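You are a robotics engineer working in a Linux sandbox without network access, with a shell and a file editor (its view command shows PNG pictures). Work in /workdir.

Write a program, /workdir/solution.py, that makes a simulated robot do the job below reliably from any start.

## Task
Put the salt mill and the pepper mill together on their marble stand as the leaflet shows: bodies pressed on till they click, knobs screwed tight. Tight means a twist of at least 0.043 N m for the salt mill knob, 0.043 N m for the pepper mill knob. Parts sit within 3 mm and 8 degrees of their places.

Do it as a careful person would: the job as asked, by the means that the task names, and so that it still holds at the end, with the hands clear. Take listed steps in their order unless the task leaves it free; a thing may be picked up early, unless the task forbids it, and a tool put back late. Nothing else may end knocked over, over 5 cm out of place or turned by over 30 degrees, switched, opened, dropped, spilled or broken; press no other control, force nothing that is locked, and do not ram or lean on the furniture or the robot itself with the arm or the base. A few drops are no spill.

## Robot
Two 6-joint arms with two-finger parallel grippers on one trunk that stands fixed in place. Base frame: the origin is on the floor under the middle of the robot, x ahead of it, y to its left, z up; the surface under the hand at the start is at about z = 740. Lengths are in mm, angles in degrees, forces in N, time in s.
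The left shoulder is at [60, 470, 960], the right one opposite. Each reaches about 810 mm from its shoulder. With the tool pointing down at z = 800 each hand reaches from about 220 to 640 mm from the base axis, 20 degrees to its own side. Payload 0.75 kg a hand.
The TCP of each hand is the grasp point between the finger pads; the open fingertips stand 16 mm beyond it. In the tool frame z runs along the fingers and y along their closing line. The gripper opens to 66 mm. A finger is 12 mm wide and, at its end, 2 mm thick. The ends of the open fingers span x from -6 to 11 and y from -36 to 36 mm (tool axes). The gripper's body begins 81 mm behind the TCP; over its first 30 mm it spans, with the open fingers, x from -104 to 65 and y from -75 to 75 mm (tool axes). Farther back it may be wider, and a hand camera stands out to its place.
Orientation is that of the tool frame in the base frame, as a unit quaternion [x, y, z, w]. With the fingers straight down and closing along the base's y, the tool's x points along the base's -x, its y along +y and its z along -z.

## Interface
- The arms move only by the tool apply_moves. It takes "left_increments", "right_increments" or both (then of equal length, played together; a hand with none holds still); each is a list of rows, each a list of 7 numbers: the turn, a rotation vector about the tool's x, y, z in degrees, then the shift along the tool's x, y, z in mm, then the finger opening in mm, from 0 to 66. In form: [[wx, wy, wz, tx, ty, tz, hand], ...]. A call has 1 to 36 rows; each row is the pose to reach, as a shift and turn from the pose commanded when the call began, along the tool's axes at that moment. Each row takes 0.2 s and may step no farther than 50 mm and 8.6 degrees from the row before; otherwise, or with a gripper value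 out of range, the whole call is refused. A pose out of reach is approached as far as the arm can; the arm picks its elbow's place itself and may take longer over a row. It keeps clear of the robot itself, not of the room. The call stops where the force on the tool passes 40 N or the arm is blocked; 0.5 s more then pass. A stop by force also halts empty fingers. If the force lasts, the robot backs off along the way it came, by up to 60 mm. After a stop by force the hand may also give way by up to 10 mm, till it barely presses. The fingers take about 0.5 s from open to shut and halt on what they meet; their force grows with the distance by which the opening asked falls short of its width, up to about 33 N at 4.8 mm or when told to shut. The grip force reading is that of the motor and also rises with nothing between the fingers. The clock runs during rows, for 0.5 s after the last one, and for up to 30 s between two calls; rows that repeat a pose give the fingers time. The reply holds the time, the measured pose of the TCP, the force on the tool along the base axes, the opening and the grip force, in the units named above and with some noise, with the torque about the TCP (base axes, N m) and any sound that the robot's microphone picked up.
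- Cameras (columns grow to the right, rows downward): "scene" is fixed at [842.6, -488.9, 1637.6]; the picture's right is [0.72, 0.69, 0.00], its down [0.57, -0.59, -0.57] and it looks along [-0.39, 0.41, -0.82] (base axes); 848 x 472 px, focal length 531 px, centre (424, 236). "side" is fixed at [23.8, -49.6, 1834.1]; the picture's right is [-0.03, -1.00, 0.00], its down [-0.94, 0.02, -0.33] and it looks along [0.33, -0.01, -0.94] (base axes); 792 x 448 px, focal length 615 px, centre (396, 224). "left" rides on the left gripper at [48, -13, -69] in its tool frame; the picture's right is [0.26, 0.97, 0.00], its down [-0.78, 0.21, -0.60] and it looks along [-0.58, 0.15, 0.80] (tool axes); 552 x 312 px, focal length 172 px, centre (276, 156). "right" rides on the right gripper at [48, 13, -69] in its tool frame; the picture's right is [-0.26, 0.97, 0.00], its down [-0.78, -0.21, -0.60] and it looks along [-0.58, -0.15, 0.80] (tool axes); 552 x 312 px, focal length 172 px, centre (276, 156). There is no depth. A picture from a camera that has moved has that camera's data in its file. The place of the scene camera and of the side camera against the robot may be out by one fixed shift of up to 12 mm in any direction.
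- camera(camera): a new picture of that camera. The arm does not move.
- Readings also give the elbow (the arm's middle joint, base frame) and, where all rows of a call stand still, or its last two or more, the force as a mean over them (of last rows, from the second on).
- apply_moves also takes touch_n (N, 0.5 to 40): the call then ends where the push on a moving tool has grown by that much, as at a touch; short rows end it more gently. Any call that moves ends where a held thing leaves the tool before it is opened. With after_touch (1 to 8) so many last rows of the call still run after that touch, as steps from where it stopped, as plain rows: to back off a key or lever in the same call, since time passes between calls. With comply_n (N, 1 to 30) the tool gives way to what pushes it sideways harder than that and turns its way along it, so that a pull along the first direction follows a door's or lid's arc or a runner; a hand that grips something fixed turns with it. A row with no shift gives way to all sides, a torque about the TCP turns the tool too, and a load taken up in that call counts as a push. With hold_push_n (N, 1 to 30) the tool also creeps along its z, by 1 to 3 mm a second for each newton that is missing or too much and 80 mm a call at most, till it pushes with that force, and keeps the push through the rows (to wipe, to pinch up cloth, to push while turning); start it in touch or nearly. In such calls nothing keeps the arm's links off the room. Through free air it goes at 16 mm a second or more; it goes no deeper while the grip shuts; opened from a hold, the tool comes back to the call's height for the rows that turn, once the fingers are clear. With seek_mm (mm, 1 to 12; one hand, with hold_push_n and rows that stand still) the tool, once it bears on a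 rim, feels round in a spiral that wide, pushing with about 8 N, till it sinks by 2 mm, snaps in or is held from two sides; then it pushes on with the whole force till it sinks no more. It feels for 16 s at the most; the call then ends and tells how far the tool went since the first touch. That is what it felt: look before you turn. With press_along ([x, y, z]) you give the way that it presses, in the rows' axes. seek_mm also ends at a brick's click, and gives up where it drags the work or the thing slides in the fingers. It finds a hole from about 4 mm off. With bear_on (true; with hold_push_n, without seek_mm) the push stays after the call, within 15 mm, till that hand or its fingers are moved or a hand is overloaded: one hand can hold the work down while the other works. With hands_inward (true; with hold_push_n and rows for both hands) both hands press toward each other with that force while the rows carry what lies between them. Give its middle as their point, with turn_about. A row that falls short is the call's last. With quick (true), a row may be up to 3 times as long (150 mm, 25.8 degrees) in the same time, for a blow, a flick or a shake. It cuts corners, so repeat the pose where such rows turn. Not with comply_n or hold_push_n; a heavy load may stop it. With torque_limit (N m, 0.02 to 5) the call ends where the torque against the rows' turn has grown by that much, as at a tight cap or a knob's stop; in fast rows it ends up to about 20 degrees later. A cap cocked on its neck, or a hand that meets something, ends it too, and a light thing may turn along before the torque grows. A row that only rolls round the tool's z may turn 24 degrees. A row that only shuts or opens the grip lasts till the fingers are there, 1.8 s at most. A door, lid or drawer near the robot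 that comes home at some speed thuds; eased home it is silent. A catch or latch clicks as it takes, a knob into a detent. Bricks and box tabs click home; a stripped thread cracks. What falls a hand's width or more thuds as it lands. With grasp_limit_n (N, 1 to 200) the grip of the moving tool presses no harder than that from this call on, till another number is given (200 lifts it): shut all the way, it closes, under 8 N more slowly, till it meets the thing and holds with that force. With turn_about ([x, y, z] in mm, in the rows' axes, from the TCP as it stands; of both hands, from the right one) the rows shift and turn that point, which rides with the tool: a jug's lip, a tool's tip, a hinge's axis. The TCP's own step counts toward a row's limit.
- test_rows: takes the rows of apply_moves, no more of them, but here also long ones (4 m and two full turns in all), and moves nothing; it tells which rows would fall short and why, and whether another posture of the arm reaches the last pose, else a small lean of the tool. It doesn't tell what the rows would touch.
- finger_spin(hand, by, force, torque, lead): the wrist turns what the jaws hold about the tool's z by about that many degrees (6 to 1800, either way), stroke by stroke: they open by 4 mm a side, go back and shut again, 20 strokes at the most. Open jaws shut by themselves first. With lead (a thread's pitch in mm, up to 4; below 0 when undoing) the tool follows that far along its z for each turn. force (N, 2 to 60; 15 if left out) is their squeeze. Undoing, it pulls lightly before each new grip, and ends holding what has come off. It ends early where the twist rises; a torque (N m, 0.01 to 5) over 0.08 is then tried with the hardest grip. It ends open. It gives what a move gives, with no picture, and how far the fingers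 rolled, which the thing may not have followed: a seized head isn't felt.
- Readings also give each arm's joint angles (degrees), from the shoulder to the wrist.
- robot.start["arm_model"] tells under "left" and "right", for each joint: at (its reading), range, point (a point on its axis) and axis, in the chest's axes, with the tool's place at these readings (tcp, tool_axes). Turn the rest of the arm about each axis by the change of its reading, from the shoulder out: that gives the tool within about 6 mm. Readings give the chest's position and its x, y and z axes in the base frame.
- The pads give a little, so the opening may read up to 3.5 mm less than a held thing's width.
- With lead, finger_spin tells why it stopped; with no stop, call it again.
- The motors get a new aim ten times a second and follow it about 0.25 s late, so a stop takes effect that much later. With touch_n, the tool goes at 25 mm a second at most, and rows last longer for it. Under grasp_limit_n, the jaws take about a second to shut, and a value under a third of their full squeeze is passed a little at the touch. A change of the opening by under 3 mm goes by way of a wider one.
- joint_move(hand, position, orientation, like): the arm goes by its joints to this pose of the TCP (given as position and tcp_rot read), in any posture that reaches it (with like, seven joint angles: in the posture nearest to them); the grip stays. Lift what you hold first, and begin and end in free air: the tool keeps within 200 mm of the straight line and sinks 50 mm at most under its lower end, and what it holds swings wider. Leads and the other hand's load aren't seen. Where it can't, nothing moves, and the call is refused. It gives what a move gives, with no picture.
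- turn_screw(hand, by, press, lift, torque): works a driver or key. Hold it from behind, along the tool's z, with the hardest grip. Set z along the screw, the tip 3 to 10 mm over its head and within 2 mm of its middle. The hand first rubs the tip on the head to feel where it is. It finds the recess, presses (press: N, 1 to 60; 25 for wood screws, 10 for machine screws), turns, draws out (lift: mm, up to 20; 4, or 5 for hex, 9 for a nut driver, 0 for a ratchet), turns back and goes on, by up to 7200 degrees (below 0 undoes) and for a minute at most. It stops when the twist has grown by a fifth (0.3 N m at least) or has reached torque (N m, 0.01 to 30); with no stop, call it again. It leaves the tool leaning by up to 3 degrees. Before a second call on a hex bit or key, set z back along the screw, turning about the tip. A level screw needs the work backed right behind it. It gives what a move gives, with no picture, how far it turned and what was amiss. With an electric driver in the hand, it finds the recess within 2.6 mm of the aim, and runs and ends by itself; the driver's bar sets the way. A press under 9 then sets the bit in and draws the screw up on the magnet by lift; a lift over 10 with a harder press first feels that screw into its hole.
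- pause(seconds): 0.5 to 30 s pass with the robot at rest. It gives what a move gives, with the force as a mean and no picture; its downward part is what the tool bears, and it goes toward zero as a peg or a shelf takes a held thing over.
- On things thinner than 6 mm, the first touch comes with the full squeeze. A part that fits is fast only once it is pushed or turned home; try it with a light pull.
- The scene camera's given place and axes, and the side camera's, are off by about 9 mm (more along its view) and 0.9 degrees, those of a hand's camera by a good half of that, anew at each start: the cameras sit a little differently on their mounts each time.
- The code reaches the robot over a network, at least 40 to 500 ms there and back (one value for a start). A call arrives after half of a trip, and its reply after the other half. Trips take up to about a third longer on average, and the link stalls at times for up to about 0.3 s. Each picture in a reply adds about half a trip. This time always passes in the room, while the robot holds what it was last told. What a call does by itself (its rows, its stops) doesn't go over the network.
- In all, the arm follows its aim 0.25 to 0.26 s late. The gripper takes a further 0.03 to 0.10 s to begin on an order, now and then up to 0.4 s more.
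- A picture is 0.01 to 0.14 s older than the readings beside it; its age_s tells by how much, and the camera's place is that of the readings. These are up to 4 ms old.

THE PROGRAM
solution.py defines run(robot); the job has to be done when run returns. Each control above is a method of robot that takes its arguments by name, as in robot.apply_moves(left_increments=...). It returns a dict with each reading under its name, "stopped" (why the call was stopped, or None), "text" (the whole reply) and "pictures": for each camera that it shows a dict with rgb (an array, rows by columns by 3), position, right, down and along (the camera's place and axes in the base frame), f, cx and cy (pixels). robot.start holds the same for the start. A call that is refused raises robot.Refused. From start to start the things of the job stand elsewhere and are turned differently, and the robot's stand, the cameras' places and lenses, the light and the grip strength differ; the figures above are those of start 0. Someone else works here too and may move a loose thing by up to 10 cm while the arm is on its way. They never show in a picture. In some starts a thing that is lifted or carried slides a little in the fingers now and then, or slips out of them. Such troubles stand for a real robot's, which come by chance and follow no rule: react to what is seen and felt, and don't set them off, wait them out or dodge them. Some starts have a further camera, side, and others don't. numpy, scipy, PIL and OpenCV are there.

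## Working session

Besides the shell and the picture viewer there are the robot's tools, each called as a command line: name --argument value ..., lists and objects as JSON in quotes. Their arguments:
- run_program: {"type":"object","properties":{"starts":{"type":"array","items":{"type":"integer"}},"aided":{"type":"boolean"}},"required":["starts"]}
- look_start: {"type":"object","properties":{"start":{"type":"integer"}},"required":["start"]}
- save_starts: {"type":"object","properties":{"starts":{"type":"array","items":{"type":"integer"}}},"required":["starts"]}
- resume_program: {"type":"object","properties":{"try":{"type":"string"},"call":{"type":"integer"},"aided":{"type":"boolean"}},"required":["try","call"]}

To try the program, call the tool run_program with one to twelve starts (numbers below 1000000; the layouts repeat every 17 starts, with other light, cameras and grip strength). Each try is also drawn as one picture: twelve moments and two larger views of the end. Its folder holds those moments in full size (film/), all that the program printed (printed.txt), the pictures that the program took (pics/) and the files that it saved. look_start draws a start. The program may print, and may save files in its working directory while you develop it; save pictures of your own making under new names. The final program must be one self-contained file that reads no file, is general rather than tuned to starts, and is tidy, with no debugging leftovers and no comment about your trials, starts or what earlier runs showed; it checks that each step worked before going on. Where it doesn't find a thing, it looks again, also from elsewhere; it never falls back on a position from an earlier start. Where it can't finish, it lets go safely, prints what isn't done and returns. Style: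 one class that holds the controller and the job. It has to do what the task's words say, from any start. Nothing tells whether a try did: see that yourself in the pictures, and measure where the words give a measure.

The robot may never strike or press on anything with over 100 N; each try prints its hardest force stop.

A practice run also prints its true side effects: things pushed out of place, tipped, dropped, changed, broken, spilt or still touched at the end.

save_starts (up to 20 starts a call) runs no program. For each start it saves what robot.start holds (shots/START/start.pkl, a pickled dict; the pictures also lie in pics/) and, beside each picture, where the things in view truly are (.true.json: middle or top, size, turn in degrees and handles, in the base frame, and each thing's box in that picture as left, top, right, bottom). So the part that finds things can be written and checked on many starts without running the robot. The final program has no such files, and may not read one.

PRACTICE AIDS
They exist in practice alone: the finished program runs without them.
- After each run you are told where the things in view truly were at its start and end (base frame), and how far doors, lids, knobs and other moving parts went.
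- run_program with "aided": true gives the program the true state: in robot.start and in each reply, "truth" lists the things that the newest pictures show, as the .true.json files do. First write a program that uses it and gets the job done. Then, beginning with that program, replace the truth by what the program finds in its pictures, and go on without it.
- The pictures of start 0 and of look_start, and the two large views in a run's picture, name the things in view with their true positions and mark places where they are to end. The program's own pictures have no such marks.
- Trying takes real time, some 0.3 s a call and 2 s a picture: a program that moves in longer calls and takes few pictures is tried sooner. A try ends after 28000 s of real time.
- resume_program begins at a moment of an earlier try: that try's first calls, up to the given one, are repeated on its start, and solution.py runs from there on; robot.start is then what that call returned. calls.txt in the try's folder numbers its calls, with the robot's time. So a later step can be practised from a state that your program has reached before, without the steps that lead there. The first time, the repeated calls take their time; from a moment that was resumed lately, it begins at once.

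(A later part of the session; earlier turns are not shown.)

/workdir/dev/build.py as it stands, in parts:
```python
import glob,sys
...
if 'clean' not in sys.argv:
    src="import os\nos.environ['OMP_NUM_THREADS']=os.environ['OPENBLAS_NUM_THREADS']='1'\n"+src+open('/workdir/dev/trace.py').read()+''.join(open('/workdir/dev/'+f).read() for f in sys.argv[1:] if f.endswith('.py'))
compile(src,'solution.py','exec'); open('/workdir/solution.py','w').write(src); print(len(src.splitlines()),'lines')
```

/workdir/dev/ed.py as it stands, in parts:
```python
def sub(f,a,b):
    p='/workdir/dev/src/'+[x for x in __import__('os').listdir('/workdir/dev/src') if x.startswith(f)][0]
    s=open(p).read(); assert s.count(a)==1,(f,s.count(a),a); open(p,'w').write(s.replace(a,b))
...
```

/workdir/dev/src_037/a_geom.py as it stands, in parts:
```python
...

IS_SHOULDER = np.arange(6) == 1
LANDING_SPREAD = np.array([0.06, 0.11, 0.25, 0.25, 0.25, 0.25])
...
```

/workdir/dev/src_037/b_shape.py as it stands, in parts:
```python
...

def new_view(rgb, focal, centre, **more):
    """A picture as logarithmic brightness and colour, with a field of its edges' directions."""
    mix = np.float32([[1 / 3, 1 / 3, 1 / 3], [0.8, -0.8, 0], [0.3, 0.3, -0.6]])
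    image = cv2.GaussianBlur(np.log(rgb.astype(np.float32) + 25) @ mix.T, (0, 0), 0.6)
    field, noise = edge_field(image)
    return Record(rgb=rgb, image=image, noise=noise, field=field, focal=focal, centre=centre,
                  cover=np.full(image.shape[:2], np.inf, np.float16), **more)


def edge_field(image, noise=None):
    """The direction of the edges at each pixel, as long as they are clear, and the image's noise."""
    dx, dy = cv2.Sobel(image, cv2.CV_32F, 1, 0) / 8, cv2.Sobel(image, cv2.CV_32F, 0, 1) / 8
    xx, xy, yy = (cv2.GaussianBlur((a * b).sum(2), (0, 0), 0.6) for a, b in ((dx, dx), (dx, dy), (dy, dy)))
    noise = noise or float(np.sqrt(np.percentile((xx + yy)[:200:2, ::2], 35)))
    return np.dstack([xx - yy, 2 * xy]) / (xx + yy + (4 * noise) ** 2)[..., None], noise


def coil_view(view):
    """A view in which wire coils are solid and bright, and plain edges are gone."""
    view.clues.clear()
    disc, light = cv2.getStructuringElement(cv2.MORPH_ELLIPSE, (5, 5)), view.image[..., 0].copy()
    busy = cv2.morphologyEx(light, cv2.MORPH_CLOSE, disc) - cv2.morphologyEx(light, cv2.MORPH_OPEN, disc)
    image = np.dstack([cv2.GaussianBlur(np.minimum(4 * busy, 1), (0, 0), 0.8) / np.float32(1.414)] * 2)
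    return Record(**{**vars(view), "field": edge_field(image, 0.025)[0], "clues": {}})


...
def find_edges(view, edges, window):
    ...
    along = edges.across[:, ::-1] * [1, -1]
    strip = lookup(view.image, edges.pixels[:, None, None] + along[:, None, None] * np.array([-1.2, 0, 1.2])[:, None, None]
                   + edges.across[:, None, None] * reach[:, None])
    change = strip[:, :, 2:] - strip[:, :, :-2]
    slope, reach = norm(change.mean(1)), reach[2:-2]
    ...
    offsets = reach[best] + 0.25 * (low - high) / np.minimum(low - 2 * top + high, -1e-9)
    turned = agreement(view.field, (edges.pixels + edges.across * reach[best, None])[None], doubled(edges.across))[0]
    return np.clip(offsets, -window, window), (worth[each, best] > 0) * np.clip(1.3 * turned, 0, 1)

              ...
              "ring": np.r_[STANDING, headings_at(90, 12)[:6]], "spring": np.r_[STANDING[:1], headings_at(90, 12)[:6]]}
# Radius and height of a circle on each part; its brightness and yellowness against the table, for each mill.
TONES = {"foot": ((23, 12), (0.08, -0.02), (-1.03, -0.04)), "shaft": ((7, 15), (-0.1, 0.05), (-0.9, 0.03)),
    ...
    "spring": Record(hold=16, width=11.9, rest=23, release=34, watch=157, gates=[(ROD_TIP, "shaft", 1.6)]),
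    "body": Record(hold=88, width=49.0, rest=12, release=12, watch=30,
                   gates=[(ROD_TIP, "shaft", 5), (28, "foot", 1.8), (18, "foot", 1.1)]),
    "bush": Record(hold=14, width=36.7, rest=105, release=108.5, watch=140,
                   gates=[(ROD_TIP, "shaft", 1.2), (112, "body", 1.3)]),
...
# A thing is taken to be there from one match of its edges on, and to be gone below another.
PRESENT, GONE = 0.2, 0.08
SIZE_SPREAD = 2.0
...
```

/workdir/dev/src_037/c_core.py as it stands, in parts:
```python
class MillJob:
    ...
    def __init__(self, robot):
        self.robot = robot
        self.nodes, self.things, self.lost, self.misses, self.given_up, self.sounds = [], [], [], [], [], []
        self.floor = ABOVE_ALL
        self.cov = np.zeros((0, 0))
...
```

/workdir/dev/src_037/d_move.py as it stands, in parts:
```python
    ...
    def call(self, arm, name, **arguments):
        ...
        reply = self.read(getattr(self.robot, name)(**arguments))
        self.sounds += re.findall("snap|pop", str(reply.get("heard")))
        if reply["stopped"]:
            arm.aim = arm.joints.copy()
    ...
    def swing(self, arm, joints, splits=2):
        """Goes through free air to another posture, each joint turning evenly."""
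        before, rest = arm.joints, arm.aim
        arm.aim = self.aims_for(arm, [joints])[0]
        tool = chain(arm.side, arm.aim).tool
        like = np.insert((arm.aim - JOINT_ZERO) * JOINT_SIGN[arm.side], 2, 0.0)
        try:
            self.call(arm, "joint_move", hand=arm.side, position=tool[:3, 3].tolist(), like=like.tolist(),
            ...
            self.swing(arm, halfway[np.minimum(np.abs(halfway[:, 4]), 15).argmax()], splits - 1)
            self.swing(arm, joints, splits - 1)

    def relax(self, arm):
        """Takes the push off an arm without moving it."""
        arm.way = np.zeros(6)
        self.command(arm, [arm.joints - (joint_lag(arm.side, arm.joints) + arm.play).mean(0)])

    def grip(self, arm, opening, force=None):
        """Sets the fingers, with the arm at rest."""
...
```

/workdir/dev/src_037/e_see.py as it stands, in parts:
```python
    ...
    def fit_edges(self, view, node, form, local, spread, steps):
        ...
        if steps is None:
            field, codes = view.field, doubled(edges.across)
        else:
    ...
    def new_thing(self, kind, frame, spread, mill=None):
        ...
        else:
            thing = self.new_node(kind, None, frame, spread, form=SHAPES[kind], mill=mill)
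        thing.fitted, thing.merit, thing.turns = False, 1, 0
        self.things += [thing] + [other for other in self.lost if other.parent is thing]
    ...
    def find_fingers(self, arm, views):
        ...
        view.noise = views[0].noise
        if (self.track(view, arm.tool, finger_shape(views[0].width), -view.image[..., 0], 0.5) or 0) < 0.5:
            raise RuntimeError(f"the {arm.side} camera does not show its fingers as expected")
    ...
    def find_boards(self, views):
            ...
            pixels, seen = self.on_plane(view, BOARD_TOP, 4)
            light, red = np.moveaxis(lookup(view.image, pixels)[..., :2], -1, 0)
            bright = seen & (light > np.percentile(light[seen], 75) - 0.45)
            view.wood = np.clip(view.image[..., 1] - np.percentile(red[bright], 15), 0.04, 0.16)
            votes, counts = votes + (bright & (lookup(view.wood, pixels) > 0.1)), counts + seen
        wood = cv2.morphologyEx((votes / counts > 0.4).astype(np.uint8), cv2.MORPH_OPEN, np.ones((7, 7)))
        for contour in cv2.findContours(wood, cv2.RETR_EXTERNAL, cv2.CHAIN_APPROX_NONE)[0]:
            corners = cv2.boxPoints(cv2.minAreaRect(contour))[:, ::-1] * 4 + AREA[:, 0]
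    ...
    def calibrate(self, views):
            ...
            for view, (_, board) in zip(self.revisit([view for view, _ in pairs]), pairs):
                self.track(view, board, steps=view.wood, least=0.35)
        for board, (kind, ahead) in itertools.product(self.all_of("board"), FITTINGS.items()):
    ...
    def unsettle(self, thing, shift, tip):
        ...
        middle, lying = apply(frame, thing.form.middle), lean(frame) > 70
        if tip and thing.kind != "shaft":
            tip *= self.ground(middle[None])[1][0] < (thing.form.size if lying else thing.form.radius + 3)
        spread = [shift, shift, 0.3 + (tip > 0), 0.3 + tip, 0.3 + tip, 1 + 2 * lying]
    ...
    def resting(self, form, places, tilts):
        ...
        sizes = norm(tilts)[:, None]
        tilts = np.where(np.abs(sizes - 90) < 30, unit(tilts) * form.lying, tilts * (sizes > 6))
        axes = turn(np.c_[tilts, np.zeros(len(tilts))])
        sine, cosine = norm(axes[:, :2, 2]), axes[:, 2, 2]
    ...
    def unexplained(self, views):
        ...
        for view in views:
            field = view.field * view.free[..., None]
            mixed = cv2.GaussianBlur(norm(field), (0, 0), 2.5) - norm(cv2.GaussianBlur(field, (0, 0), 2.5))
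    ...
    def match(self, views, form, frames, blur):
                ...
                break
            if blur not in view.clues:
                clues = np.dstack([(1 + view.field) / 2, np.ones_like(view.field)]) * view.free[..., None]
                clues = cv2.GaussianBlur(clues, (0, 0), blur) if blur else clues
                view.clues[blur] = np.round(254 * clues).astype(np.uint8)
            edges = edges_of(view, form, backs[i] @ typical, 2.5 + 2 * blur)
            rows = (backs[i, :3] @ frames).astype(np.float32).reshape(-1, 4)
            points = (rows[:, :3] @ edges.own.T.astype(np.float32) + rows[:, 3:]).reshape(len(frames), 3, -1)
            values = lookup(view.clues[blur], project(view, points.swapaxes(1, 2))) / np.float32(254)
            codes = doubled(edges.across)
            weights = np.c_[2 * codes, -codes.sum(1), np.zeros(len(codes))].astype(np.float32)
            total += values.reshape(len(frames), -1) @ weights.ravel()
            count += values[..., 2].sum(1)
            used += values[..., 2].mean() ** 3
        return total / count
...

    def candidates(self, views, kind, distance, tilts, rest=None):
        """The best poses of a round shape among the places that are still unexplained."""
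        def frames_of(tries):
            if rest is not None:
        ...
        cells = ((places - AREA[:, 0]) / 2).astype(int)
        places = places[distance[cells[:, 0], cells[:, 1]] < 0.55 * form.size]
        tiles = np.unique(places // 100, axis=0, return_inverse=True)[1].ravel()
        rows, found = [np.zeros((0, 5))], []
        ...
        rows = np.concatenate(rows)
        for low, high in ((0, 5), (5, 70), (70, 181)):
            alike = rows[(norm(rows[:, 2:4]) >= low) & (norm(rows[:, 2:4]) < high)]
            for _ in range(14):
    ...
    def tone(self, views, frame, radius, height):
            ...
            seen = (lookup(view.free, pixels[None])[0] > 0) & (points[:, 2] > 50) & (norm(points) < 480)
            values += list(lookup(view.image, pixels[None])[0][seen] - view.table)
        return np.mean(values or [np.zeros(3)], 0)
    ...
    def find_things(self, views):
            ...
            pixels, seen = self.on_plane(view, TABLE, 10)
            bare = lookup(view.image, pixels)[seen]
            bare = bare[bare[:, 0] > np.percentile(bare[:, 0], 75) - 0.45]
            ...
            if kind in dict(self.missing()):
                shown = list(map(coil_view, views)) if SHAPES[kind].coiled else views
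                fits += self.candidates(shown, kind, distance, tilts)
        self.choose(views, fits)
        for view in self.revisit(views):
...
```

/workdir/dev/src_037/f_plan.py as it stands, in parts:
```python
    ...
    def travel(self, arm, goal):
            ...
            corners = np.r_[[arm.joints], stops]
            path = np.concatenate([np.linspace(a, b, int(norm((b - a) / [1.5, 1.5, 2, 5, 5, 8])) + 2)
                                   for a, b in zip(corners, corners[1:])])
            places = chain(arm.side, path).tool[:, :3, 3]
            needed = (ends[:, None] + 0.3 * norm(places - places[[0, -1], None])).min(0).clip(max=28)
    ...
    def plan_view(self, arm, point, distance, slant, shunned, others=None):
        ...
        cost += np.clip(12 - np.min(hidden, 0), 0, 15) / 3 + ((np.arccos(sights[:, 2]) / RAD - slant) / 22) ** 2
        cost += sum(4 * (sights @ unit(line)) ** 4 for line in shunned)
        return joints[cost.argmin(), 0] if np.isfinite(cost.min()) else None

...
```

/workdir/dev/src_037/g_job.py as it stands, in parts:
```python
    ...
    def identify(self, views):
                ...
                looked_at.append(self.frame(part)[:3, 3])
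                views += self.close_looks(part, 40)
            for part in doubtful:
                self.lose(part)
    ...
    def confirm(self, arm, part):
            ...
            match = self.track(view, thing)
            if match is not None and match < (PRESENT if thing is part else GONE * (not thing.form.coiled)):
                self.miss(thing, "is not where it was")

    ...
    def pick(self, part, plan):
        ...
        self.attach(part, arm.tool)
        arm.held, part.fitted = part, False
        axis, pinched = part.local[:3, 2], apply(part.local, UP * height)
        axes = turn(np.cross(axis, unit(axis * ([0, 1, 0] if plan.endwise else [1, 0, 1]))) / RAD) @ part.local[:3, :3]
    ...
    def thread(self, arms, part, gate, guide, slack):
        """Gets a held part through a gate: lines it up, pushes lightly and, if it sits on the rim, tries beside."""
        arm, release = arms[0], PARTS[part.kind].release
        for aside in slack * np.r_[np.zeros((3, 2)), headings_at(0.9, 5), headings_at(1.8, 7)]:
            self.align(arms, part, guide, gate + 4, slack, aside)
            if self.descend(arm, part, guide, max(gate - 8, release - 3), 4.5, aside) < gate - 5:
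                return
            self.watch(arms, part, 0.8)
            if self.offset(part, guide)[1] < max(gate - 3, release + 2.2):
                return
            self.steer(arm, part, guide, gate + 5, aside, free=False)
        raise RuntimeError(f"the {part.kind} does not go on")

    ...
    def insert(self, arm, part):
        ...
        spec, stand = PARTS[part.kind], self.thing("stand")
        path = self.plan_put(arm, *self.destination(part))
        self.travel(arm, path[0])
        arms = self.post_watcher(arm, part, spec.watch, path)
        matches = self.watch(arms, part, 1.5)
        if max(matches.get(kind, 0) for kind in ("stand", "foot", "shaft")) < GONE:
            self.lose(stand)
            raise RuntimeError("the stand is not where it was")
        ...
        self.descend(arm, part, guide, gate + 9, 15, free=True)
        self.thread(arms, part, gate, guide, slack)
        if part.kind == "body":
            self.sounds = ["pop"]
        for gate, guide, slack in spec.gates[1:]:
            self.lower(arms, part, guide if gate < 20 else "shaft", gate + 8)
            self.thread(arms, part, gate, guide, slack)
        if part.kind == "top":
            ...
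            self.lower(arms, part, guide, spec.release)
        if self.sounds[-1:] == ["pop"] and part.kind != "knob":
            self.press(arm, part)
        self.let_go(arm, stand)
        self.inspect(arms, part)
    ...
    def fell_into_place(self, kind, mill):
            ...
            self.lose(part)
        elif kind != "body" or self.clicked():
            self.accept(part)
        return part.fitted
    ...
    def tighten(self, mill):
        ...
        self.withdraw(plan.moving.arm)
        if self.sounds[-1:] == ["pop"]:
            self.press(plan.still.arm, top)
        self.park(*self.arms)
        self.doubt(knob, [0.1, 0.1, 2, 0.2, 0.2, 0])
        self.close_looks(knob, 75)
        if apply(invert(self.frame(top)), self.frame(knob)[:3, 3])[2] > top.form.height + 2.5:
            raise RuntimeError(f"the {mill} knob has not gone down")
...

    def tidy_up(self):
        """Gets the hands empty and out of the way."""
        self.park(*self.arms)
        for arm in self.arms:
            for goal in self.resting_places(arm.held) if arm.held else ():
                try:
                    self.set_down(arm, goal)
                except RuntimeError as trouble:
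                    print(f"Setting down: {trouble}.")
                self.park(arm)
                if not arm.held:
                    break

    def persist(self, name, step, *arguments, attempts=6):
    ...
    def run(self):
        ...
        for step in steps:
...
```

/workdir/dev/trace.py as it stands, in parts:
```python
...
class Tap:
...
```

```bash
cd /workdir/dev; cat > /tmp/e1.py <<'EOF'
import sys; sys.path.insert(0,'/workdir/dev')
from ed import *
# ---- lean views
sub('b_','''def new_view(rgb, focal, centre, **more):
    """A picture as logarithmic brightness and colour, with a field of its edges' directions."""
    mix = np.float32([[1 / 3, 1 / 3, 1 / 3], [0.8, -0.8, 0], [0.3, 0.3, -0.6]])
    image = cv2.GaussianBlur(np.log(rgb.astype(np.float32) + 25) @ mix.T, (0, 0), 0.6)
    field, noise = edge_field(image)
    return Record(rgb=rgb, image=image, noise=noise, field=field, focal=focal, centre=centre,
                  cover=np.full(image.shape[:2], np.inf, np.float16), **more)
''','''def new_view(rgb, focal, centre, **more):
    """A picture with its lens. Its cover is the depth at which a gripper hides each pixel."""
    data = np.round(rgb).astype(np.uint8).tobytes()
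    return Record(data=data, rgb=np.frombuffer(data, np.uint8).reshape(rgb.shape), focal=focal, centre=centre,
                  noise=develop(data, rgb.shape).noise, cover=np.full(rgb.shape[:2], np.inf, np.float16), **more)


def logged(rgb):
    """Colours as logarithmic brightness, redness and yellowness."""
    mix = np.float32([[1 / 3, 1 / 3, 1 / 3], [0.8, -0.8, 0], [0.3, 0.3, -0.6]])
    return np.log(rgb.astype(np.float32) + 25) @ mix.T


@functools.lru_cache(maxsize=2)
def develop(data, size):
    image = cv2.GaussianBlur(logged(np.frombuffer(data, np.uint8).reshape(size)), (0, 0), 0.6)
    field, noise = edge_field(image)
    return Record(image=image, field=field, noise=noise)


def detail(view):
    """A view's logarithmic image and the field of its edges' directions."""
    return develop(view.data, view.rgb.shape)
''')
sub('b_','''def coil_view(view):
    """A view in which wire coils are solid and bright, and plain edges are gone."""
    view.clues.clear()
    disc, light = cv2.getStructuringElement(cv2.MORPH_ELLIPSE, (5, 5)), view.image[..., 0].copy()
    busy = cv2.morphologyEx(light, cv2.MORPH_CLOSE, disc) - cv2.morphologyEx(light, cv2.MORPH_OPEN, disc)
    image = np.dstack([cv2.GaussianBlur(np.minimum(4 * busy, 1), (0, 0), 0.8) / np.float32(1.414)] * 2)
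    return Record(**{**vars(view), "field": edge_field(image, 0.025)[0], "clues": {}})
''','''def coil_field(view):
    """The edges of a view in which wire coils are solid and plain edges are gone."""
    disc, light = cv2.getStructuringElement(cv2.MORPH_ELLIPSE, (5, 5)), detail(view).image[..., 0].copy()
    busy = cv2.morphologyEx(light, cv2.MORPH_CLOSE, disc) - cv2.morphologyEx(light, cv2.MORPH_OPEN, disc)
    return edge_field(np.dstack([cv2.GaussianBlur(np.minimum(4 * busy, 1), (0, 0), 0.8) / np.float32(1.414)] * 2),
                      0.025)[0]


def clues(view, coiled, blur):
    """What a search uses of a view, as bytes: the field of its edges where it is free, and where that is."""
    if (coiled, blur) not in view.clues:
        if blur:
            made = cv2.GaussianBlur(clues(view, coiled, 0), (0, 0), blur)
        else:
            field = coil_field(view) if coiled else detail(view).field
            made = np.round(127 + 127 * np.dstack([field, np.ones_like(field)])).astype(np.uint8) * view.free[..., None]
            view.clues.clear()
        view.clues[coiled, blur] = made
    return view.clues[coiled, blur]


def wood(view):
    """How much redder than the table a view is."""
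    return np.clip(detail(view).image[..., 1] - view.table_red, 0.04, 0.16)
''')
sub('b_','''    strip = lookup(view.image, edges.pixels[:, None, None] + along[:, None, None] * np.array([-1.2, 0, 1.2])[:, None, None]
                   + edges.across[:, None, None] * reach[:, None])
''','''    middles = edges.pixels[:, None] + along[:, None] * np.array([-1.2, 0, 1.2])[:, None]
    strip = lookup(detail(view).image, middles[:, :, None] + edges.across[:, None, None] * reach[:, None])
''')
sub('b_','''    turned = agreement(view.field, (edges.pixels + edges.across * reach[best, None])[None], doubled(edges.across))[0]
''','''    found = edges.pixels + edges.across * reach[best, None]
    turned = agreement(detail(view).field, found[None], doubled(edges.across))[0]
''')
sub('e_','field, codes = view.field, doubled','field, codes = detail(view).field, doubled')
sub('e_','''        if (self.track(view, arm.tool, finger_shape(views[0].width), -view.image[..., 0], 0.5) or 0) < 0.5:''',
'''        if (self.track(view, arm.tool, finger_shape(views[0].width), -detail(view).image[..., 0], 0.5) or 0) < 0.5:''')
sub('e_','np.moveaxis(lookup(view.image, pixels)[..., :2], -1, 0)','np.moveaxis(lookup(detail(view).image, pixels)[..., :2], -1, 0)')
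sub('e_','''            view.wood = np.clip(view.image[..., 1] - np.percentile(red[bright], 15), 0.04, 0.16)
            votes, counts = votes + (bright & (lookup(view.wood, pixels) > 0.1)), counts + seen
        wood = cv2.morphologyEx((votes / counts > 0.4).astype(np.uint8), cv2.MORPH_OPEN, np.ones((7, 7)))
        for contour in cv2.findContours(wood, ''','''            view.table_red = np.percentile(red[bright], 15)
            votes, counts = votes + (bright & (lookup(wood(view), pixels) > 0.1)), counts + seen
        patches = cv2.morphologyEx((votes / counts > 0.4).astype(np.uint8), cv2.MORPH_OPEN, np.ones((7, 7)))
        for contour in cv2.findContours(patches, ''')
sub('e_','steps=view.wood','steps=wood(view)')
sub('e_','field = view.field * view.free[..., None]','field = detail(view).field * view.free[..., None]')
sub('e_','''            if blur not in view.clues:
                clues = np.dstack([(1 + view.field) / 2, np.ones_like(view.field)]) * view.free[..., None]
                clues = cv2.GaussianBlur(clues, (0, 0), blur) if blur else clues
                view.clues[blur] = np.round(254 * clues).astype(np.uint8)
''','')
sub('e_','lookup(view.clues[blur], project','lookup(clues(view, form.coiled, blur), project')
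sub('e_','values += list(lookup(view.image, pixels[None])[0][seen] - view.table)','values += list(logged(lookup(view.rgb, pixels[None])[0][seen]) - view.table)')
sub('e_','bare = lookup(view.image, pixels)[seen]','bare = logged(lookup(view.rgb, pixels)[seen])')
sub('e_','''                shown = list(map(coil_view, views)) if SHAPES[kind].coiled else views
                fits += self.candidates(shown, kind, distance, tilts)
''','''                fits += self.candidates(views, kind, distance, tilts)
''')
EOF
export OMP_NUM_THREADS=1 OPENBLAS_NUM_THREADS=1
cat > t44.py <<'EOF'
"""summary of first finds: python t44.py RUN..."""
from replay import *
import resource
for run in sys.argv[1:]:
    j,V=load_views(run,94); j.calibrate(V); t=time.process_time(); j.find_things(V); TT=truths(run); bad=[]; low=[]
    for p in j.things:
        if p.kind in PARTS:
            m=apply(j.frame(p),p.form.middle); c=[x for x in TT if p.kind in x['name'] and (p.kind!='ring' or 'burr' in x['name']) and (p.kind in('spring','bush') or p.mill in x['name'])]
            d=min([norm(m-x['centre']) for x in c],default=-1)
            if d>7 or d<0: bad.append('%s%s d%.0f m%.2f'%(p.mill[0],p.kind,d,p.merit))
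            elif p.merit<0.15: low.append('%s%s %.2f'%(p.mill[0],p.kind,p.merit))
    print(run,'%.0fs'%(time.process_time()-t),j.missing(),'BAD',bad,'low',low,resource.getrusage(0).ru_maxrss//1024,flush=True)
EOF
R1=$(for s in 17 18 19 20 21 22 23 24 25; do echo 028_start$s; done); R2=$(for s in 26 27 28 29 30 31 32 33; do echo 029_start$s; done)
python t44.py $R1 > /tmp/o1 2>&1 & python t44.py $R2 > /tmp/o2 2>&1; wait; cat /tmp/o1 /tmp/o2; python /tmp/e1.py
```

```text
028_start17 39s [] BAD ['pknob d-1 m0.25', 'pspring d7 m0.19'] low [] 332
028_start18 45s [] BAD ['pknob d-1 m0.35'] low ['stop 0.07'] 378
028_start19 37s [] BAD ['pfoot d7 m0.42', 'stop d7 m0.17', 'sbush d148 m0.19', 'pknob d-1 m0.30', 'sring d238 m0.37', 'sspring d8 m0.09'] low ['pspring 0.12'] 378
028_start20 30s [] BAD ['sbody d565 m0.28'] low ['stop 0.12', 'pspring 0.14'] 391
028_start21 34s [] BAD ['pshaft d10 m0.27', 'pfoot d11 m0.46', 'ptop d11 m0.49', 'pbody d11 m0.39', 'pknob d-1 m0.29', 'sknob d7 m0.13', 'pring d7 m0.25'] low [] 394
028_start22 34s [] BAD ['pknob d-1 m0.35'] low ['pspring 0.13', 'sspring 0.08'] 396
028_start23 37s [] BAD ['pknob d-1 m0.37'] low [] 396
028_start24 44s [] BAD ['pshaft d8 m0.38', 'ptop d7 m0.38', 'pbush d8 m0.29', 'pbody d7 m0.53', 'pknob d-1 m0.32', 'pring d7 m0.44', 'sring d384 m0.40'] low [] 402
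028_start25 40s [] BAD ['pfoot d8 m0.39', 'pbush d8 m0.32', 'pbody d7 m0.49', 'pknob d-1 m0.38', 'pspring d7 m0.20'] low [] 408
029_start26 44s [] BAD ['sshaft d7 m0.28', 'stop d8 m0.36', 'sbody d9 m0.39', 'pknob d-1 m0.27', 'sring d9 m0.32'] low [] 331
029_start27 42s [] BAD ['pknob d-1 m0.35'] low ['pspring 0.08'] 377
029_start28 40s [] BAD ['pknob d-1 m0.36'] low [] 388
029_start29 38s [] BAD ['pknob d-1 m0.34'] low [] 388
029_start30 31s [] BAD ['sfoot d400 m0.13', 'stop d199 m0.22', 'pknob d-1 m0.28'] low [] 396
029_start31 40s [] BAD ['pknob d-1 m0.14', 'pring d10 m0.17'] low ['stop 0.07'] 406
029_start32 40s [] BAD ['pbush d7 m0.17', 'pknob d-1 m0.29'] low ['sbody 0.14'] 411
029_start33 35s [] BAD ['sshaft d9 m0.25', 'sfoot d9 m0.36', 'sbush d8 m0.32', 'sbody d10 m0.44', 'sknob d9 m0.19'] low ['stop 0.11'] 428
```

```bash
cd /workdir/dev; cat > /tmp/e2.py <<'EOF'
import sys; sys.path.insert(0,'/workdir/dev')
from ed import *
# ---- click state
sub('c_','''        self.nodes, self.things, self.lost, self.misses, self.given_up, self.sounds = [], [], [], [], [], []
''','''        self.nodes, self.things, self.lost, self.misses, self.given_up = [], [], [], [], []
        self.last_sound, self.in_hand = {}, None
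''')
sub('d_','''        self.sounds += re.findall("snap|pop", str(reply.get("heard")))
''','''        for sound in re.findall("snap|pop", str(reply.get("heard"))):
            self.last_sound[self.in_hand] = sound
''')
put('g_','clicked','')
put('g_','press','''
    def press(self, arm, mill):
        """Pushes a mill's body down by what a hand holds, until it clicks or well beyond the push that this takes."""
        tool, self.last_sound[mill] = self.frame(arm.tool), None
        for depth in (4, 7, 10, 14):
            if self.last_sound[mill] != "snap":
                self.glide(arm, shifted(tool, -depth * UP), free=False)
''')
sub('g_','''        arm, release = arms[0], PARTS[part.kind].release
        for aside in slack * np.r_[np.zeros((3, 2)), headings_at(0.9, 5), headings_at(1.8, 7)]:
''','''        arm, release = arms[0], PARTS[part.kind].release
        for aside in slack * np.r_[np.zeros((2, 2)), headings_at(0.9, 5), np.zeros((1, 2)), headings_at(1.8, 7)]:
''')
sub('g_','''            self.watch(arms, part, 0.8)
            if self.offset(part, guide)[1] < max(gate - 3, release + 2.2):
                return
''','''            self.watch(arms, part, 0.8)
            clicked = part.kind == "body" and self.last_sound[part.mill] == "snap"
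            if clicked or self.offset(part, guide)[1] < max(gate - 3, release + 3):
                return
''')
sub('g_','''        self.thread(arms, part, gate, guide, slack)
        if part.kind == "body":
            self.sounds = ["pop"]
        for gate, guide, slack in spec.gates[1:]:
            self.lower(arms, part, guide if gate < 20 else "shaft", gate + 8)
''','''        self.thread(arms, part, gate, guide, slack)
        for gate, guide, slack in spec.gates[1:]:
            self.lower(arms, part, "shaft", gate + 8)
''')
sub('g_','''        if self.sounds[-1:] == ["pop"] and part.kind != "knob":
            self.press(arm, part)
''','''        if self.last_sound.get(part.mill) == "pop" and part.kind in ("body", "top"):
            self.press(arm, part.mill)
''')
sub('g_','''        path = self.plan_put(arm, *self.destination(part))
        self.travel(arm, path[0])
''','''        if part.kind == "body":
            self.last_sound[part.mill] = "pop"
        path = self.plan_put(arm, *self.destination(part))
        self.travel(arm, path[0])
''')
sub('g_','''        if max(matches.get(kind, 0) for kind in ("stand", "foot", "shaft")) < GONE:
''','''        if max(matches.get(kind, 0) for kind in ("stand", "foot", "shaft") if kind != part.kind) < PRESENT:
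''')
sub('g_','''        elif kind != "body" or self.clicked():
''','''        elif kind != "body" or self.last_sound.get(mill) == "snap":
''')
sub('g_','''        if self.sounds[-1:] == ["pop"]:
            self.press(plan.still.arm, top)
        self.park(*self.arms)
''','''        self.press(plan.still.arm, mill)
        self.park(*self.arms)
        if self.last_sound[mill] == "pop":
            raise RuntimeError(f"the {mill} body has come off its catch")
''')
sub('g_','top.form.height + 2.5:','top.form.height + 3.8:')
sub('g_','''        for step in steps:
            if step[-1] in stuck''','''        for step in steps:
            self.in_hand = step[-1]
            if step[-1] in stuck''')
sub('b_','''    "body": Record(hold=88, width=49.0, rest=12, release=12, watch=30,
                   gates=[(ROD_TIP, "shaft", 5), (28, "foot", 1.8), (18, "foot", 1.1)]),
''','''    "body": Record(hold=88, width=49.0, rest=12, release=12, watch=30,
                   gates=[(ROD_TIP, "shaft", 5), (21.5, "foot", 1)]),
''')
# ---- thresholds
sub('b_','PRESENT, GONE = 0.2, 0.08','PRESENT, GONE = 0.17, 0.08')
sub('g_','''            if match is not None and match < (PRESENT if thing is part else GONE * (not thing.form.coiled)):
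''','''            least = ((0.14, 0.1) if thing is part else (GONE, 0))[thing.form.coiled]
            if match is not None and match < least:
''')
# ---- drooping path
sub('a_','''IS_SHOULDER = np''','''def swept(start, end):
    """The postures that an arm may pass between two others. A shoulder that rises trails behind."""
    shares = np.linspace(0, 1, int(norm((end - start) / [1.5, 1.5, 2, 5, 5, 8])) + 2)
    even, rise = start + np.outer(shares, end - start), start[1] - end[1]
    trail = np.minimum(rise * shares, (2.4 + 0.05 * rise) * (1 - shares))
    return np.r_[even + np.outer(trail, IS_SHOULDER), even] if rise > 0 else even


IS_SHOULDER = np''')
sub('f_','''            path = np.concatenate([np.linspace(a, b, int(norm((b - a) / [1.5, 1.5, 2, 5, 5, 8])) + 2)
                                   for a, b in zip(corners, corners[1:])])
''','''            path = np.concatenate([swept(start, end) for start, end in zip(corners, corners[1:])])
''')
# ---- false force stops
sub('d_','''        """Goes through free air to another posture, each joint turning evenly."""
        before, rest = arm.joints, arm.aim
''','''        """Goes through free air to another posture, each joint turning evenly.

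        Where the joints' friction reads as a force, the first stretch is gone slowly.
        """
        before, rest, load = arm.joints, arm.aim, arm.held
''')
sub('d_','''            self.swing(arm, joints, splits - 1)
''','''            self.swing(arm, joints, splits - 1)
        except RuntimeError:
            if not splits or arm.held is not load:
                raise
            share = min(8 / np.abs(joints - arm.joints).max(), 1)
            self.command(arm, self.aims_for(arm, [arm.joints + share * (joints - arm.joints)]), pace=6.0)
            self.swing(arm, joints, splits - 1)
''')
sub('f_','''        cost += sum(4 * (sights @ unit(line)) ** 4 for line in shunned)
''','''        cost += np.maximum(32 - joints[:, 0, 2], 0) / 3 + sum(4 * (sights @ unit(line)) ** 4 for line in shunned)
''')
# ---- finding
sub('e_','''            total += values.reshape(len(frames), -1) @ weights.ravel()
            count += values[..., 2].sum(1)
''','''            shown = values[..., 2].mean(1)
            total += shown * (values.reshape(len(frames), -1) @ weights.ravel())
            count += shown * values[..., 2].sum(1)
''')
EOF
python /tmp/e2.py
export OMP_NUM_THREADS=1 OPENBLAS_NUM_THREADS=1
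sed -i 's/if d>7 or d<0:/if d>13:/' t44.py
R1=$(for s in 17 18 19 20 21 22 23 24 25; do echo 028_start$s; done); R2=$(for s in 26 27 28 29 30 31 32 33; do echo 029_start$s; done)
python t44.py $R1 > /tmp/o1 2>&1 & python t44.py $R2 > /tmp/o2 2>&1; wait; cat /tmp/o1 /tmp/o2
```

```text
028_start17 51s [] BAD [] low [] 242
028_start18 46s [] BAD [] low ['stop 0.07'] 259
028_start19 31s [] BAD ['sbush d148 m0.19', 'sring d237 m0.37'] low ['sspring 0.08', 'pspring 0.10'] 272
028_start20 35s [] BAD ['sbody d529 m0.29'] low ['stop 0.12', 'pspring 0.14'] 288
028_start21 33s [] BAD [] low [] 288
028_start22 33s [] BAD [] low ['sspring 0.10', 'pspring 0.11'] 294
028_start23 32s [] BAD [] low [] 294
028_start24 36s [] BAD [] low [] 302
028_start25 38s [] BAD [] low [] 307
029_start26 52s [] BAD [] low [] 246
029_start27 46s [] BAD [] low ['pspring 0.04'] 263
029_start28 36s [] BAD [] low [] 271
029_start29 37s [] BAD [] low [] 278
029_start30 31s [] BAD ['sfoot d399 m0.23', 'stop d199 m0.22'] low [] 287
029_start31 38s [] BAD [] low ['stop 0.08', 'pknob 0.14'] 293
029_start32 33s [] BAD [] low ['sbody 0.15'] 307
029_start33 37s [] BAD [] low [] 315
```

```bash
cd /workdir/dev; diff -rq src src_037; grep -n "last_sound\|in_hand\|def swept\|def clues" src/*.py | cut -c1-150; export OMP_NUM_THREADS=1 OPENBLAS_NUM_THREADS=1; python - <<'EOF'
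from replay import *
for run in ('028_start19','028_start20','029_start30'):
    print(run,[(t['name'],t['centre'],t['tilt']) for t in truths(run)])
EOF
```

```text
Files src/a_geom.py and src_037/a_geom.py differ
Files src/b_shape.py and src_037/b_shape.py differ
Files src/c_core.py and src_037/c_core.py differ
Files src/d_move.py and src_037/d_move.py differ
Files src/e_see.py and src_037/e_see.py differ
Files src/f_plan.py and src_037/f_plan.py differ
Files src/g_job.py and src_037/g_job.py differ
src/a_geom.py:186:def swept(start, end):
src/b_shape.py:270:def clues(view, coiled, blur):
src/c_core.py:8:        self.last_sound, self.in_hand = {}, None
src/d_move.py:37:            self.last_sound[self.in_hand] = sound
src/g_job.py:297:            clicked = part.kind == "body" and self.last_sound[part.mill] == "snap"
src/g_job.py:336:        tool, self.last_sound[mill] = self.frame(arm.tool), None
src/g_job.py:338:            if self.last_sound[mill] != "snap":
src/g_job.py:358:            self.last_sound[part.mill] = "pop"
src/g_job.py:379:        if self.last_sound.get(part.mill) == "pop" and part.kind in ("body", "top"):
src/g_job.py:427:        elif kind != "body" or self.last_sound.get(mill) == "snap":
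src/g_job.py:510:        if self.last_sound[mill] == "pop":
src/g_job.py:554:            self.in_hand = step[-1]
028_start19 [('marble mill stand', [331.0, -54.0, 751.0], 0), ('salt mill foot', [531.0, 69.0, 756.0], 16), ('salt mill shaft', [536.0, 223.0, 831.0], 0), ('salt burr ring', [317.0, 240.0, 749.0], 0), ('mill spring', [504.0, 239.0, 763.0], 0), ('mill bush', [377.0, 372.0, 750.0], 11), ('salt mill top', [621.0, 242.0, 757.0], 0), ('pepper mill foot', [565.0, -27.0, 749.0], 0), ('pepper mill shaft', [536.0, -313.0, 831.0], 0), ('pepper burr ring', [553.0, -140.0, 749.0], 0), ('mill spring', [583.0, -357.0, 746.0], 90), ('mill bush', [603.0, -323.0, 748.0], 0), ('pepper mill top', [355.0, -469.0, 763.0], 17), ('salt mill body', [418.0, 211.0, 802.0], 0), ('salt mill knob', [305.0, 176.0, 750.0], 0), ('pepper mill body', [472.0, -399.0, 802.0], 0)]
028_start20 [('marble mill stand', [404.0, -59.0, 751.0], 0), ('salt mill foot', [531.0, 45.0, 749.0], 0), ('salt mill shaft', [536.0, 223.0, 831.0], 0), ('salt burr ring', [635.0, 269.0, 749.0], 0), ('mill spring', [308.0, 41.0, 751.0], 0), ('mill bush', [408.0, 266.0, 760.0], 0), ('salt mill top', [322.0, 380.0, 757.0], 0), ('pepper mill foot', [358.0, -197.0, 761.0], 0), ('pepper mill shaft', [536.0, -313.0, 831.0], 0), ('pepper burr ring', [317.0, -352.0, 749.0], 0), ('mill spring', [544.0, -172.0, 751.0], 0), ('mill bush', [410.0, 37.0, 748.0], 0), ('pepper mill top', [403.0, -346.0, 769.0], 0), ('salt mill body', [550.0, 446.0, 766.0], 91), ('salt mill knob', [534.0, -51.0, 750.0], 0), ('pepper mill body', [651.0, -472.0, 766.0], 91), ('pepper mill knob', [633.0, -350.0, 750.0], 0)]
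029_start30 [('marble mill stand', [494.0, -40.0, 751.0], 0), ('salt mill foot', [350.0, 387.0, 749.0], 0), ('salt mill shaft', [536.0, 223.0, 831.0], 0), ('salt burr ring', [371.0, -17.0, 749.0], 0), ('mill spring', [448.0, 166.0, 763.0], 0), ('mill bush', [478.0, 385.0, 748.0], 0), ('salt mill top', [544.0, 380.0, 763.0], 17), ('pepper mill foot', [456.0, -218.0, 761.0], 0), ('pepper mill shaft', [536.0, -313.0, 831.0], 0), ('pepper burr ring', [438.0, -287.0, 761.0], 0), ('mill spring', [602.0, -408.0, 751.0], 0), ('mill bush', [323.0, -97.0, 748.0], 0), ('pepper mill top', [388.0, -469.0, 763.0], 17), ('salt mill body', [625.0, 248.0, 790.0], 0), ('salt mill knob', [301.0, 104.0, 750.0], 0), ('pepper mill body', [532.0, -499.0, 790.0], 0)]
```

```bash
cd /workdir/dev; cat > /tmp/e3.py <<'EOF'
import sys; sys.path.insert(0,'/workdir/dev')
from ed import *
# ---- dropped parts
sub('b_','''# Radius and height of a circle''','''TUMBLED = np.r_[headings_at(180, 1), headings_at(140, 8), headings_at(90, 8)]
# Radius and height of a circle''')
sub('c_','''        self.last_sound, self.in_hand = {}, None
''','''        self.last_sound, self.mill_in_work = {}, None
''')
sub('d_','self.in_hand','self.mill_in_work')
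sub('g_','self.in_hand','self.mill_in_work')
sub('e_','''form=SHAPES[kind], mill=mill)
''','''form=SHAPES[kind], mill=mill, handled=False)
''')
sub('g_','''        arm.held, part.fitted = part, False
''','''        arm.held, part.fitted, part.handled = part, False, True
''')
sub('e_','''        if tip and thing.kind != "shaft":
''','''        if tip and thing.kind != "shaft" and not (thing.handled and 3 < lean(frame) < 177):
''')
sub('e_','''        tilts = np.where(np.abs(sizes - 90) < 30, unit(tilts) * form.lying, tilts * (sizes > 6))
''','''        tilts = unit(tilts) * np.select([sizes < 6, sizes > 172, np.abs(sizes - 90) < 25], [0, 180, form.lying], sizes)
''')
sub('e_','''        for low, high in ((0, 5), (5, 70), (70, 181)):
''','''        for low, high in ((0, 5), (5, 70), (70, 120), (120, 181)):
''')
put('e_','choose','''
    def room_for(self, fit):
        """Whether a fit is clear of the things that are known; only a dropped part can lie on the stand."""
        if fit.kind not in PARTS:
            return True
        axis = apply(fit.frame, np.outer([0.4, 1, 1.6], SHAPES[fit.kind].middle))
        for thing in self.things:
            if thing.kind in PARTS and self.clearance_from(thing, axis).min() < 2:
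                return False
            if thing.kind == "stand" and not self.dropped(fit.kind):
                if self.clearance_from(thing, np.r_[axis[1, :2], BOARD_TOP]) < 0:
                    return False
        return True

    def dropped(self, kind):
        """Whether a part of this kind has been lost after a hand had taken it."""
        return any(thing.kind == kind and thing.handled and not thing.parent for thing in self.lost)

    def choose(self, views, fits):
        """Adds, for the missing things, the fits that are best together and do not overlap."""
        options = [(self.merit(views, fit, mill), fit, mill) for fit in filter(self.room_for, fits)
                   for kind, mill in self.missing() if kind == fit.kind]
        options = [option for option in options if option[0] > 0]
        if not options:
            return
        merits, fits, mills = zip(*options)
        axes = np.array([apply(fit.frame, np.outer([0.4, 1, 1.6], SHAPES[fit.kind].middle)) for fit in fits])
        radii = np.array([getattr(SHAPES[fit.kind], "radius", 0) for fit in fits])
        gaps = norm(axes[:, None, :, None] - axes[None, :, None]).min((2, 3))
        rivals = np.eye(len(fits))[np.argwhere(np.triu(gaps < 0.8 * (radii[:, None] + radii), 1))].sum(1)
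        namesakes = [[(fit.kind, mill) == name for fit, mill in zip(fits, mills)] for name in self.missing()]
        chosen = milp(-np.array(merits), integrality=1, constraints=LinearConstraint(np.r_[rivals, namesakes], ub=1)).x
        known = len(self.things)
        for i in np.flatnonzero(chosen > 0.5):
            thing = self.new_thing(fits[i].kind, fits[i].frame, np.zeros(6), mills[i])
            thing.merit = merits[i]
            upset = thing.kind in PARTS and lean(thing.local) > 1
            self.unsettle(thing, 2, 3 * (upset or thing.kind == "shaft"))
        self.explain(views, self.things[known:])
''')
sub('e_','''                fits += self.candidates(views, kind, distance, tilts)
''','''                tumbles = self.dropped(kind) and kind not in ("shaft", "ring", "spring")
                fits += self.candidates(views, kind, distance, np.r_[tilts, TUMBLED] if tumbles else tilts)
''')
sub('e_','''    def candidates(self, views, kind, distance, tilts, rest=None):
        """The best poses of a round shape among the places that are still unexplained."""
''','''    def candidates(self, views, kind, distance, tilts, rest=None):
        """The best poses of a round shape among the places that are still unexplained, and where one was lost."""
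''')
sub('e_','''        places = places[distance[cells[:, 0], cells[:, 1]] < 0.55 * form.size]
''','''        likely = distance[cells[:, 0], cells[:, 1]] < 0.55 * form.size
        for thing in self.lost:
            if thing.kind == kind:
                likely |= norm(places - apply(self.frame(thing), form.middle)[:2]) < 15
        places = places[likely]
''')
sub('g_','''                views += self.close_looks(part, 40)
''','''                looks = self.close_looks(part, 40)
                if looks and max(view.match for view in looks) < PRESENT:
                    self.misses.append((part.kind, self.frame(part)[:3, 3]))
                views += looks
''')
# ---- tidy up
put('g_','tidy_up','''
    def tidy_up(self):
        """Gets the hands empty and out of the way."""
        self.park(*self.arms)
        for arm in self.arms:
            for goal in self.resting_places(arm.held) if arm.held else ():
                if np.isfinite(self.plan_puts(arm, arm.held, invert(arm.held.local)[None], goal, HOVER).cost.min()):
                    self.set_down(arm, goal)
                    self.park(arm)
                    break
''')
sub('g_','attempts=6','attempts=8')
EOF
python /tmp/e3.py; export OMP_NUM_THREADS=1 OPENBLAS_NUM_THREADS=1
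sed -i "s/bad.append('%s%s d%.0f m%.2f'%(p.mill\[0\],p.kind,d,p.merit))/bad.append('%s%s d%.0f m%.2f %s l%.0f'%(p.mill[0],p.kind,d,p.merit,m.round(),lean(j.frame(p))))/" t44.py
python t44.py 028_start19 028_start20 > /tmp/o1 2>&1 & python t44.py 029_start30 029_start27 > /tmp/o2 2>&1; wait; cat /tmp/o1 /tmp/o2
```

```text
028_start19 44s [] BAD ['sbush d148 m0.19 [311. 240. 752.] l19', 'sring d237 m0.37 [256.  11. 757.] l91'] low ['sspring 0.08', 'pspring 0.10'] 238
028_start20 40s [] BAD ['sbody d529 m0.29 [302. -22. 767.] l89'] low ['stop 0.12', 'pspring 0.14'] 263
029_start30 43s [] BAD ['sfoot d399 m0.23 [694. 185. 749.] l0', 'stop d199 m0.22 [345. 389. 757.] l0'] low [] 237
029_start27 36s [] BAD [] low ['pspring 0.04'] 264
```

```bash
cd /workdir/dev; export OMP_NUM_THREADS=1 OPENBLAS_NUM_THREADS=1
sed -e '/^t=time.time(); j.hemmed_in/,$d' mem2.py > /tmp/mem3.py; cat >> /tmp/mem3.py <<'EOF'
tot=0;n=0
for f in list(SHAPES.values())+SHAFTS:
    for _,s in f.solids:
        tot+=sum(a.nbytes for a in s.outlines.values()); n+=len(s.outlines)
print('outlines',n,tot/1e6)
import gc,ctypes; gc.collect(); show('gc',t); ctypes.CDLL('libc.so.6').malloc_trim(0); show('trim',t)
EOF
cp /tmp/mem3.py mem3.py; python mem3.py 028_start21
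```

```text
src peak 93 rss 93 anon 43 0.0s
views peak 141 rss 141 anon 87 0.8s
cal peak 153 rss 147 anon 91 2.6s
find peak 241 rss 238 anon 178 29.7s
del peak 238 rss 238 anon 178 29.7s
outlines 5678 21.516624
gc peak 238 rss 238 anon 178 29.7s
trim peak 238 rss 137 anon 77 29.7s
```

```bash
cd /workdir/dev; cat > flip.py <<'EOF'

# ======== deliberate upsets (development only) ========
TESTS=[('foot','pepper',0),('top','salt',0),('bush','pepper',0),('knob','salt',0),('body','pepper',0),('knob','pepper',40),('top','pepper',40),('spring','salt',40),('foot','salt',40)]
def my_test():
    for i in range(99):
        try: os.close(os.open('/tmp/test_slot%d'%i,os.O_CREAT|os.O_EXCL)); return TESTS[i] if i<len(TESTS) else None
        except FileExistsError: pass
def upset(s,kind,mill,drop):
    part=s.thing(kind,mill); say('TEST',kind,mill,drop)
    for tilt in ((125,) if drop else (90,180)):
        if tilt==90 and lean(s.frame(part))>60: continue
        best=Record(cost=np.inf)
        for spot in itertools.islice(s.free_spots(part),5):
            for stop in s.resting(part.form,np.tile(spot[:2],(4,1)),headings_at(tilt,4))[:1 if tilt==180 else 4]:
                stop=shifted(stop,UP*drop)
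                if best.cost<12: break
                plan=s.plan_transfer(part,s.frame(part),stop,HOVER,np.r_[GRASP_TILTS,ALL_TILTS]); plan.stop=stop
                if plan.cost<best.cost: best=plan
        if not np.isfinite(best.cost): say('TEST no plan'); return
        s.pick(part,best)
        if drop:
            s.travel(best.arm,s.plan_put(best.arm,best.stop,HOVER)[-3]); best.arm.held=None; s.lose(part); s.grip(best.arm,66); s.call(best.arm,'pause',seconds=2); s.park(*s.arms); return
        s.set_down(best.arm,best.stop); s.park(*s.arms)
    s.lose(part)
_hem=MillJob.hemmed_in
def hem(s):
    t=my_test()
    if t and s.thing(*t[:2]):
        try: upset(s,*t)
        except RuntimeError as e: say('TEST failed',str(e))
        say('TEST over')
    return _hem(s)
MillJob.hemmed_in=hem
EOF
python - <<'EOF'
s=open('trace.py').read()
s=s.replace("""        def f(**kw):
            try: r=""","""        def f(**kw):
            if time.time()-T0>CAP: raise TimeoutError('real time cap')
            try: r=""")
s=s.replace("GATES=5;","CAP=9600; GATES=5;")
s=s.replace("""            if 'truth' in r: s.truth=r['truth']
""","""            if 'truth' in r: s.truth=r['truth']
            if s.n%400==0: pickle.dump(s.log,open('log.pkl','wb'))
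""")
open('trace.py','w').write(s)
EOF
printf '\nMillJob.tighten=lambda s,mill:None\nCAP=5400\n' > notight.py; rm -f /tmp/test_slot*; python build.py notight.py flip.py
export OMP_NUM_THREADS=1 OPENBLAS_NUM_THREADS=1; python - <<'EOF'
from replay import *
j=replay('037_start4',330); print(j.robot.n,[ (t.kind,t.mill) for t in j.things if t.fitted])
EOF
```

```text
2414 lines
Looking round: no way.
Looking round: no way.
Looking round: no way.
Clearing the hands: no way.
Clearing the hands: no way.
Clearing the hands: no way.
Not done: salt foot, pepper foot, salt shaft, pepper shaft, salt ring, pepper ring, salt spring, pepper spring, salt body, pepper body, salt bush, pepper bush, salt top, pepper top, salt knob, salt knob's tightening, pepper knob, pepper knob's tightening.
23 []
```

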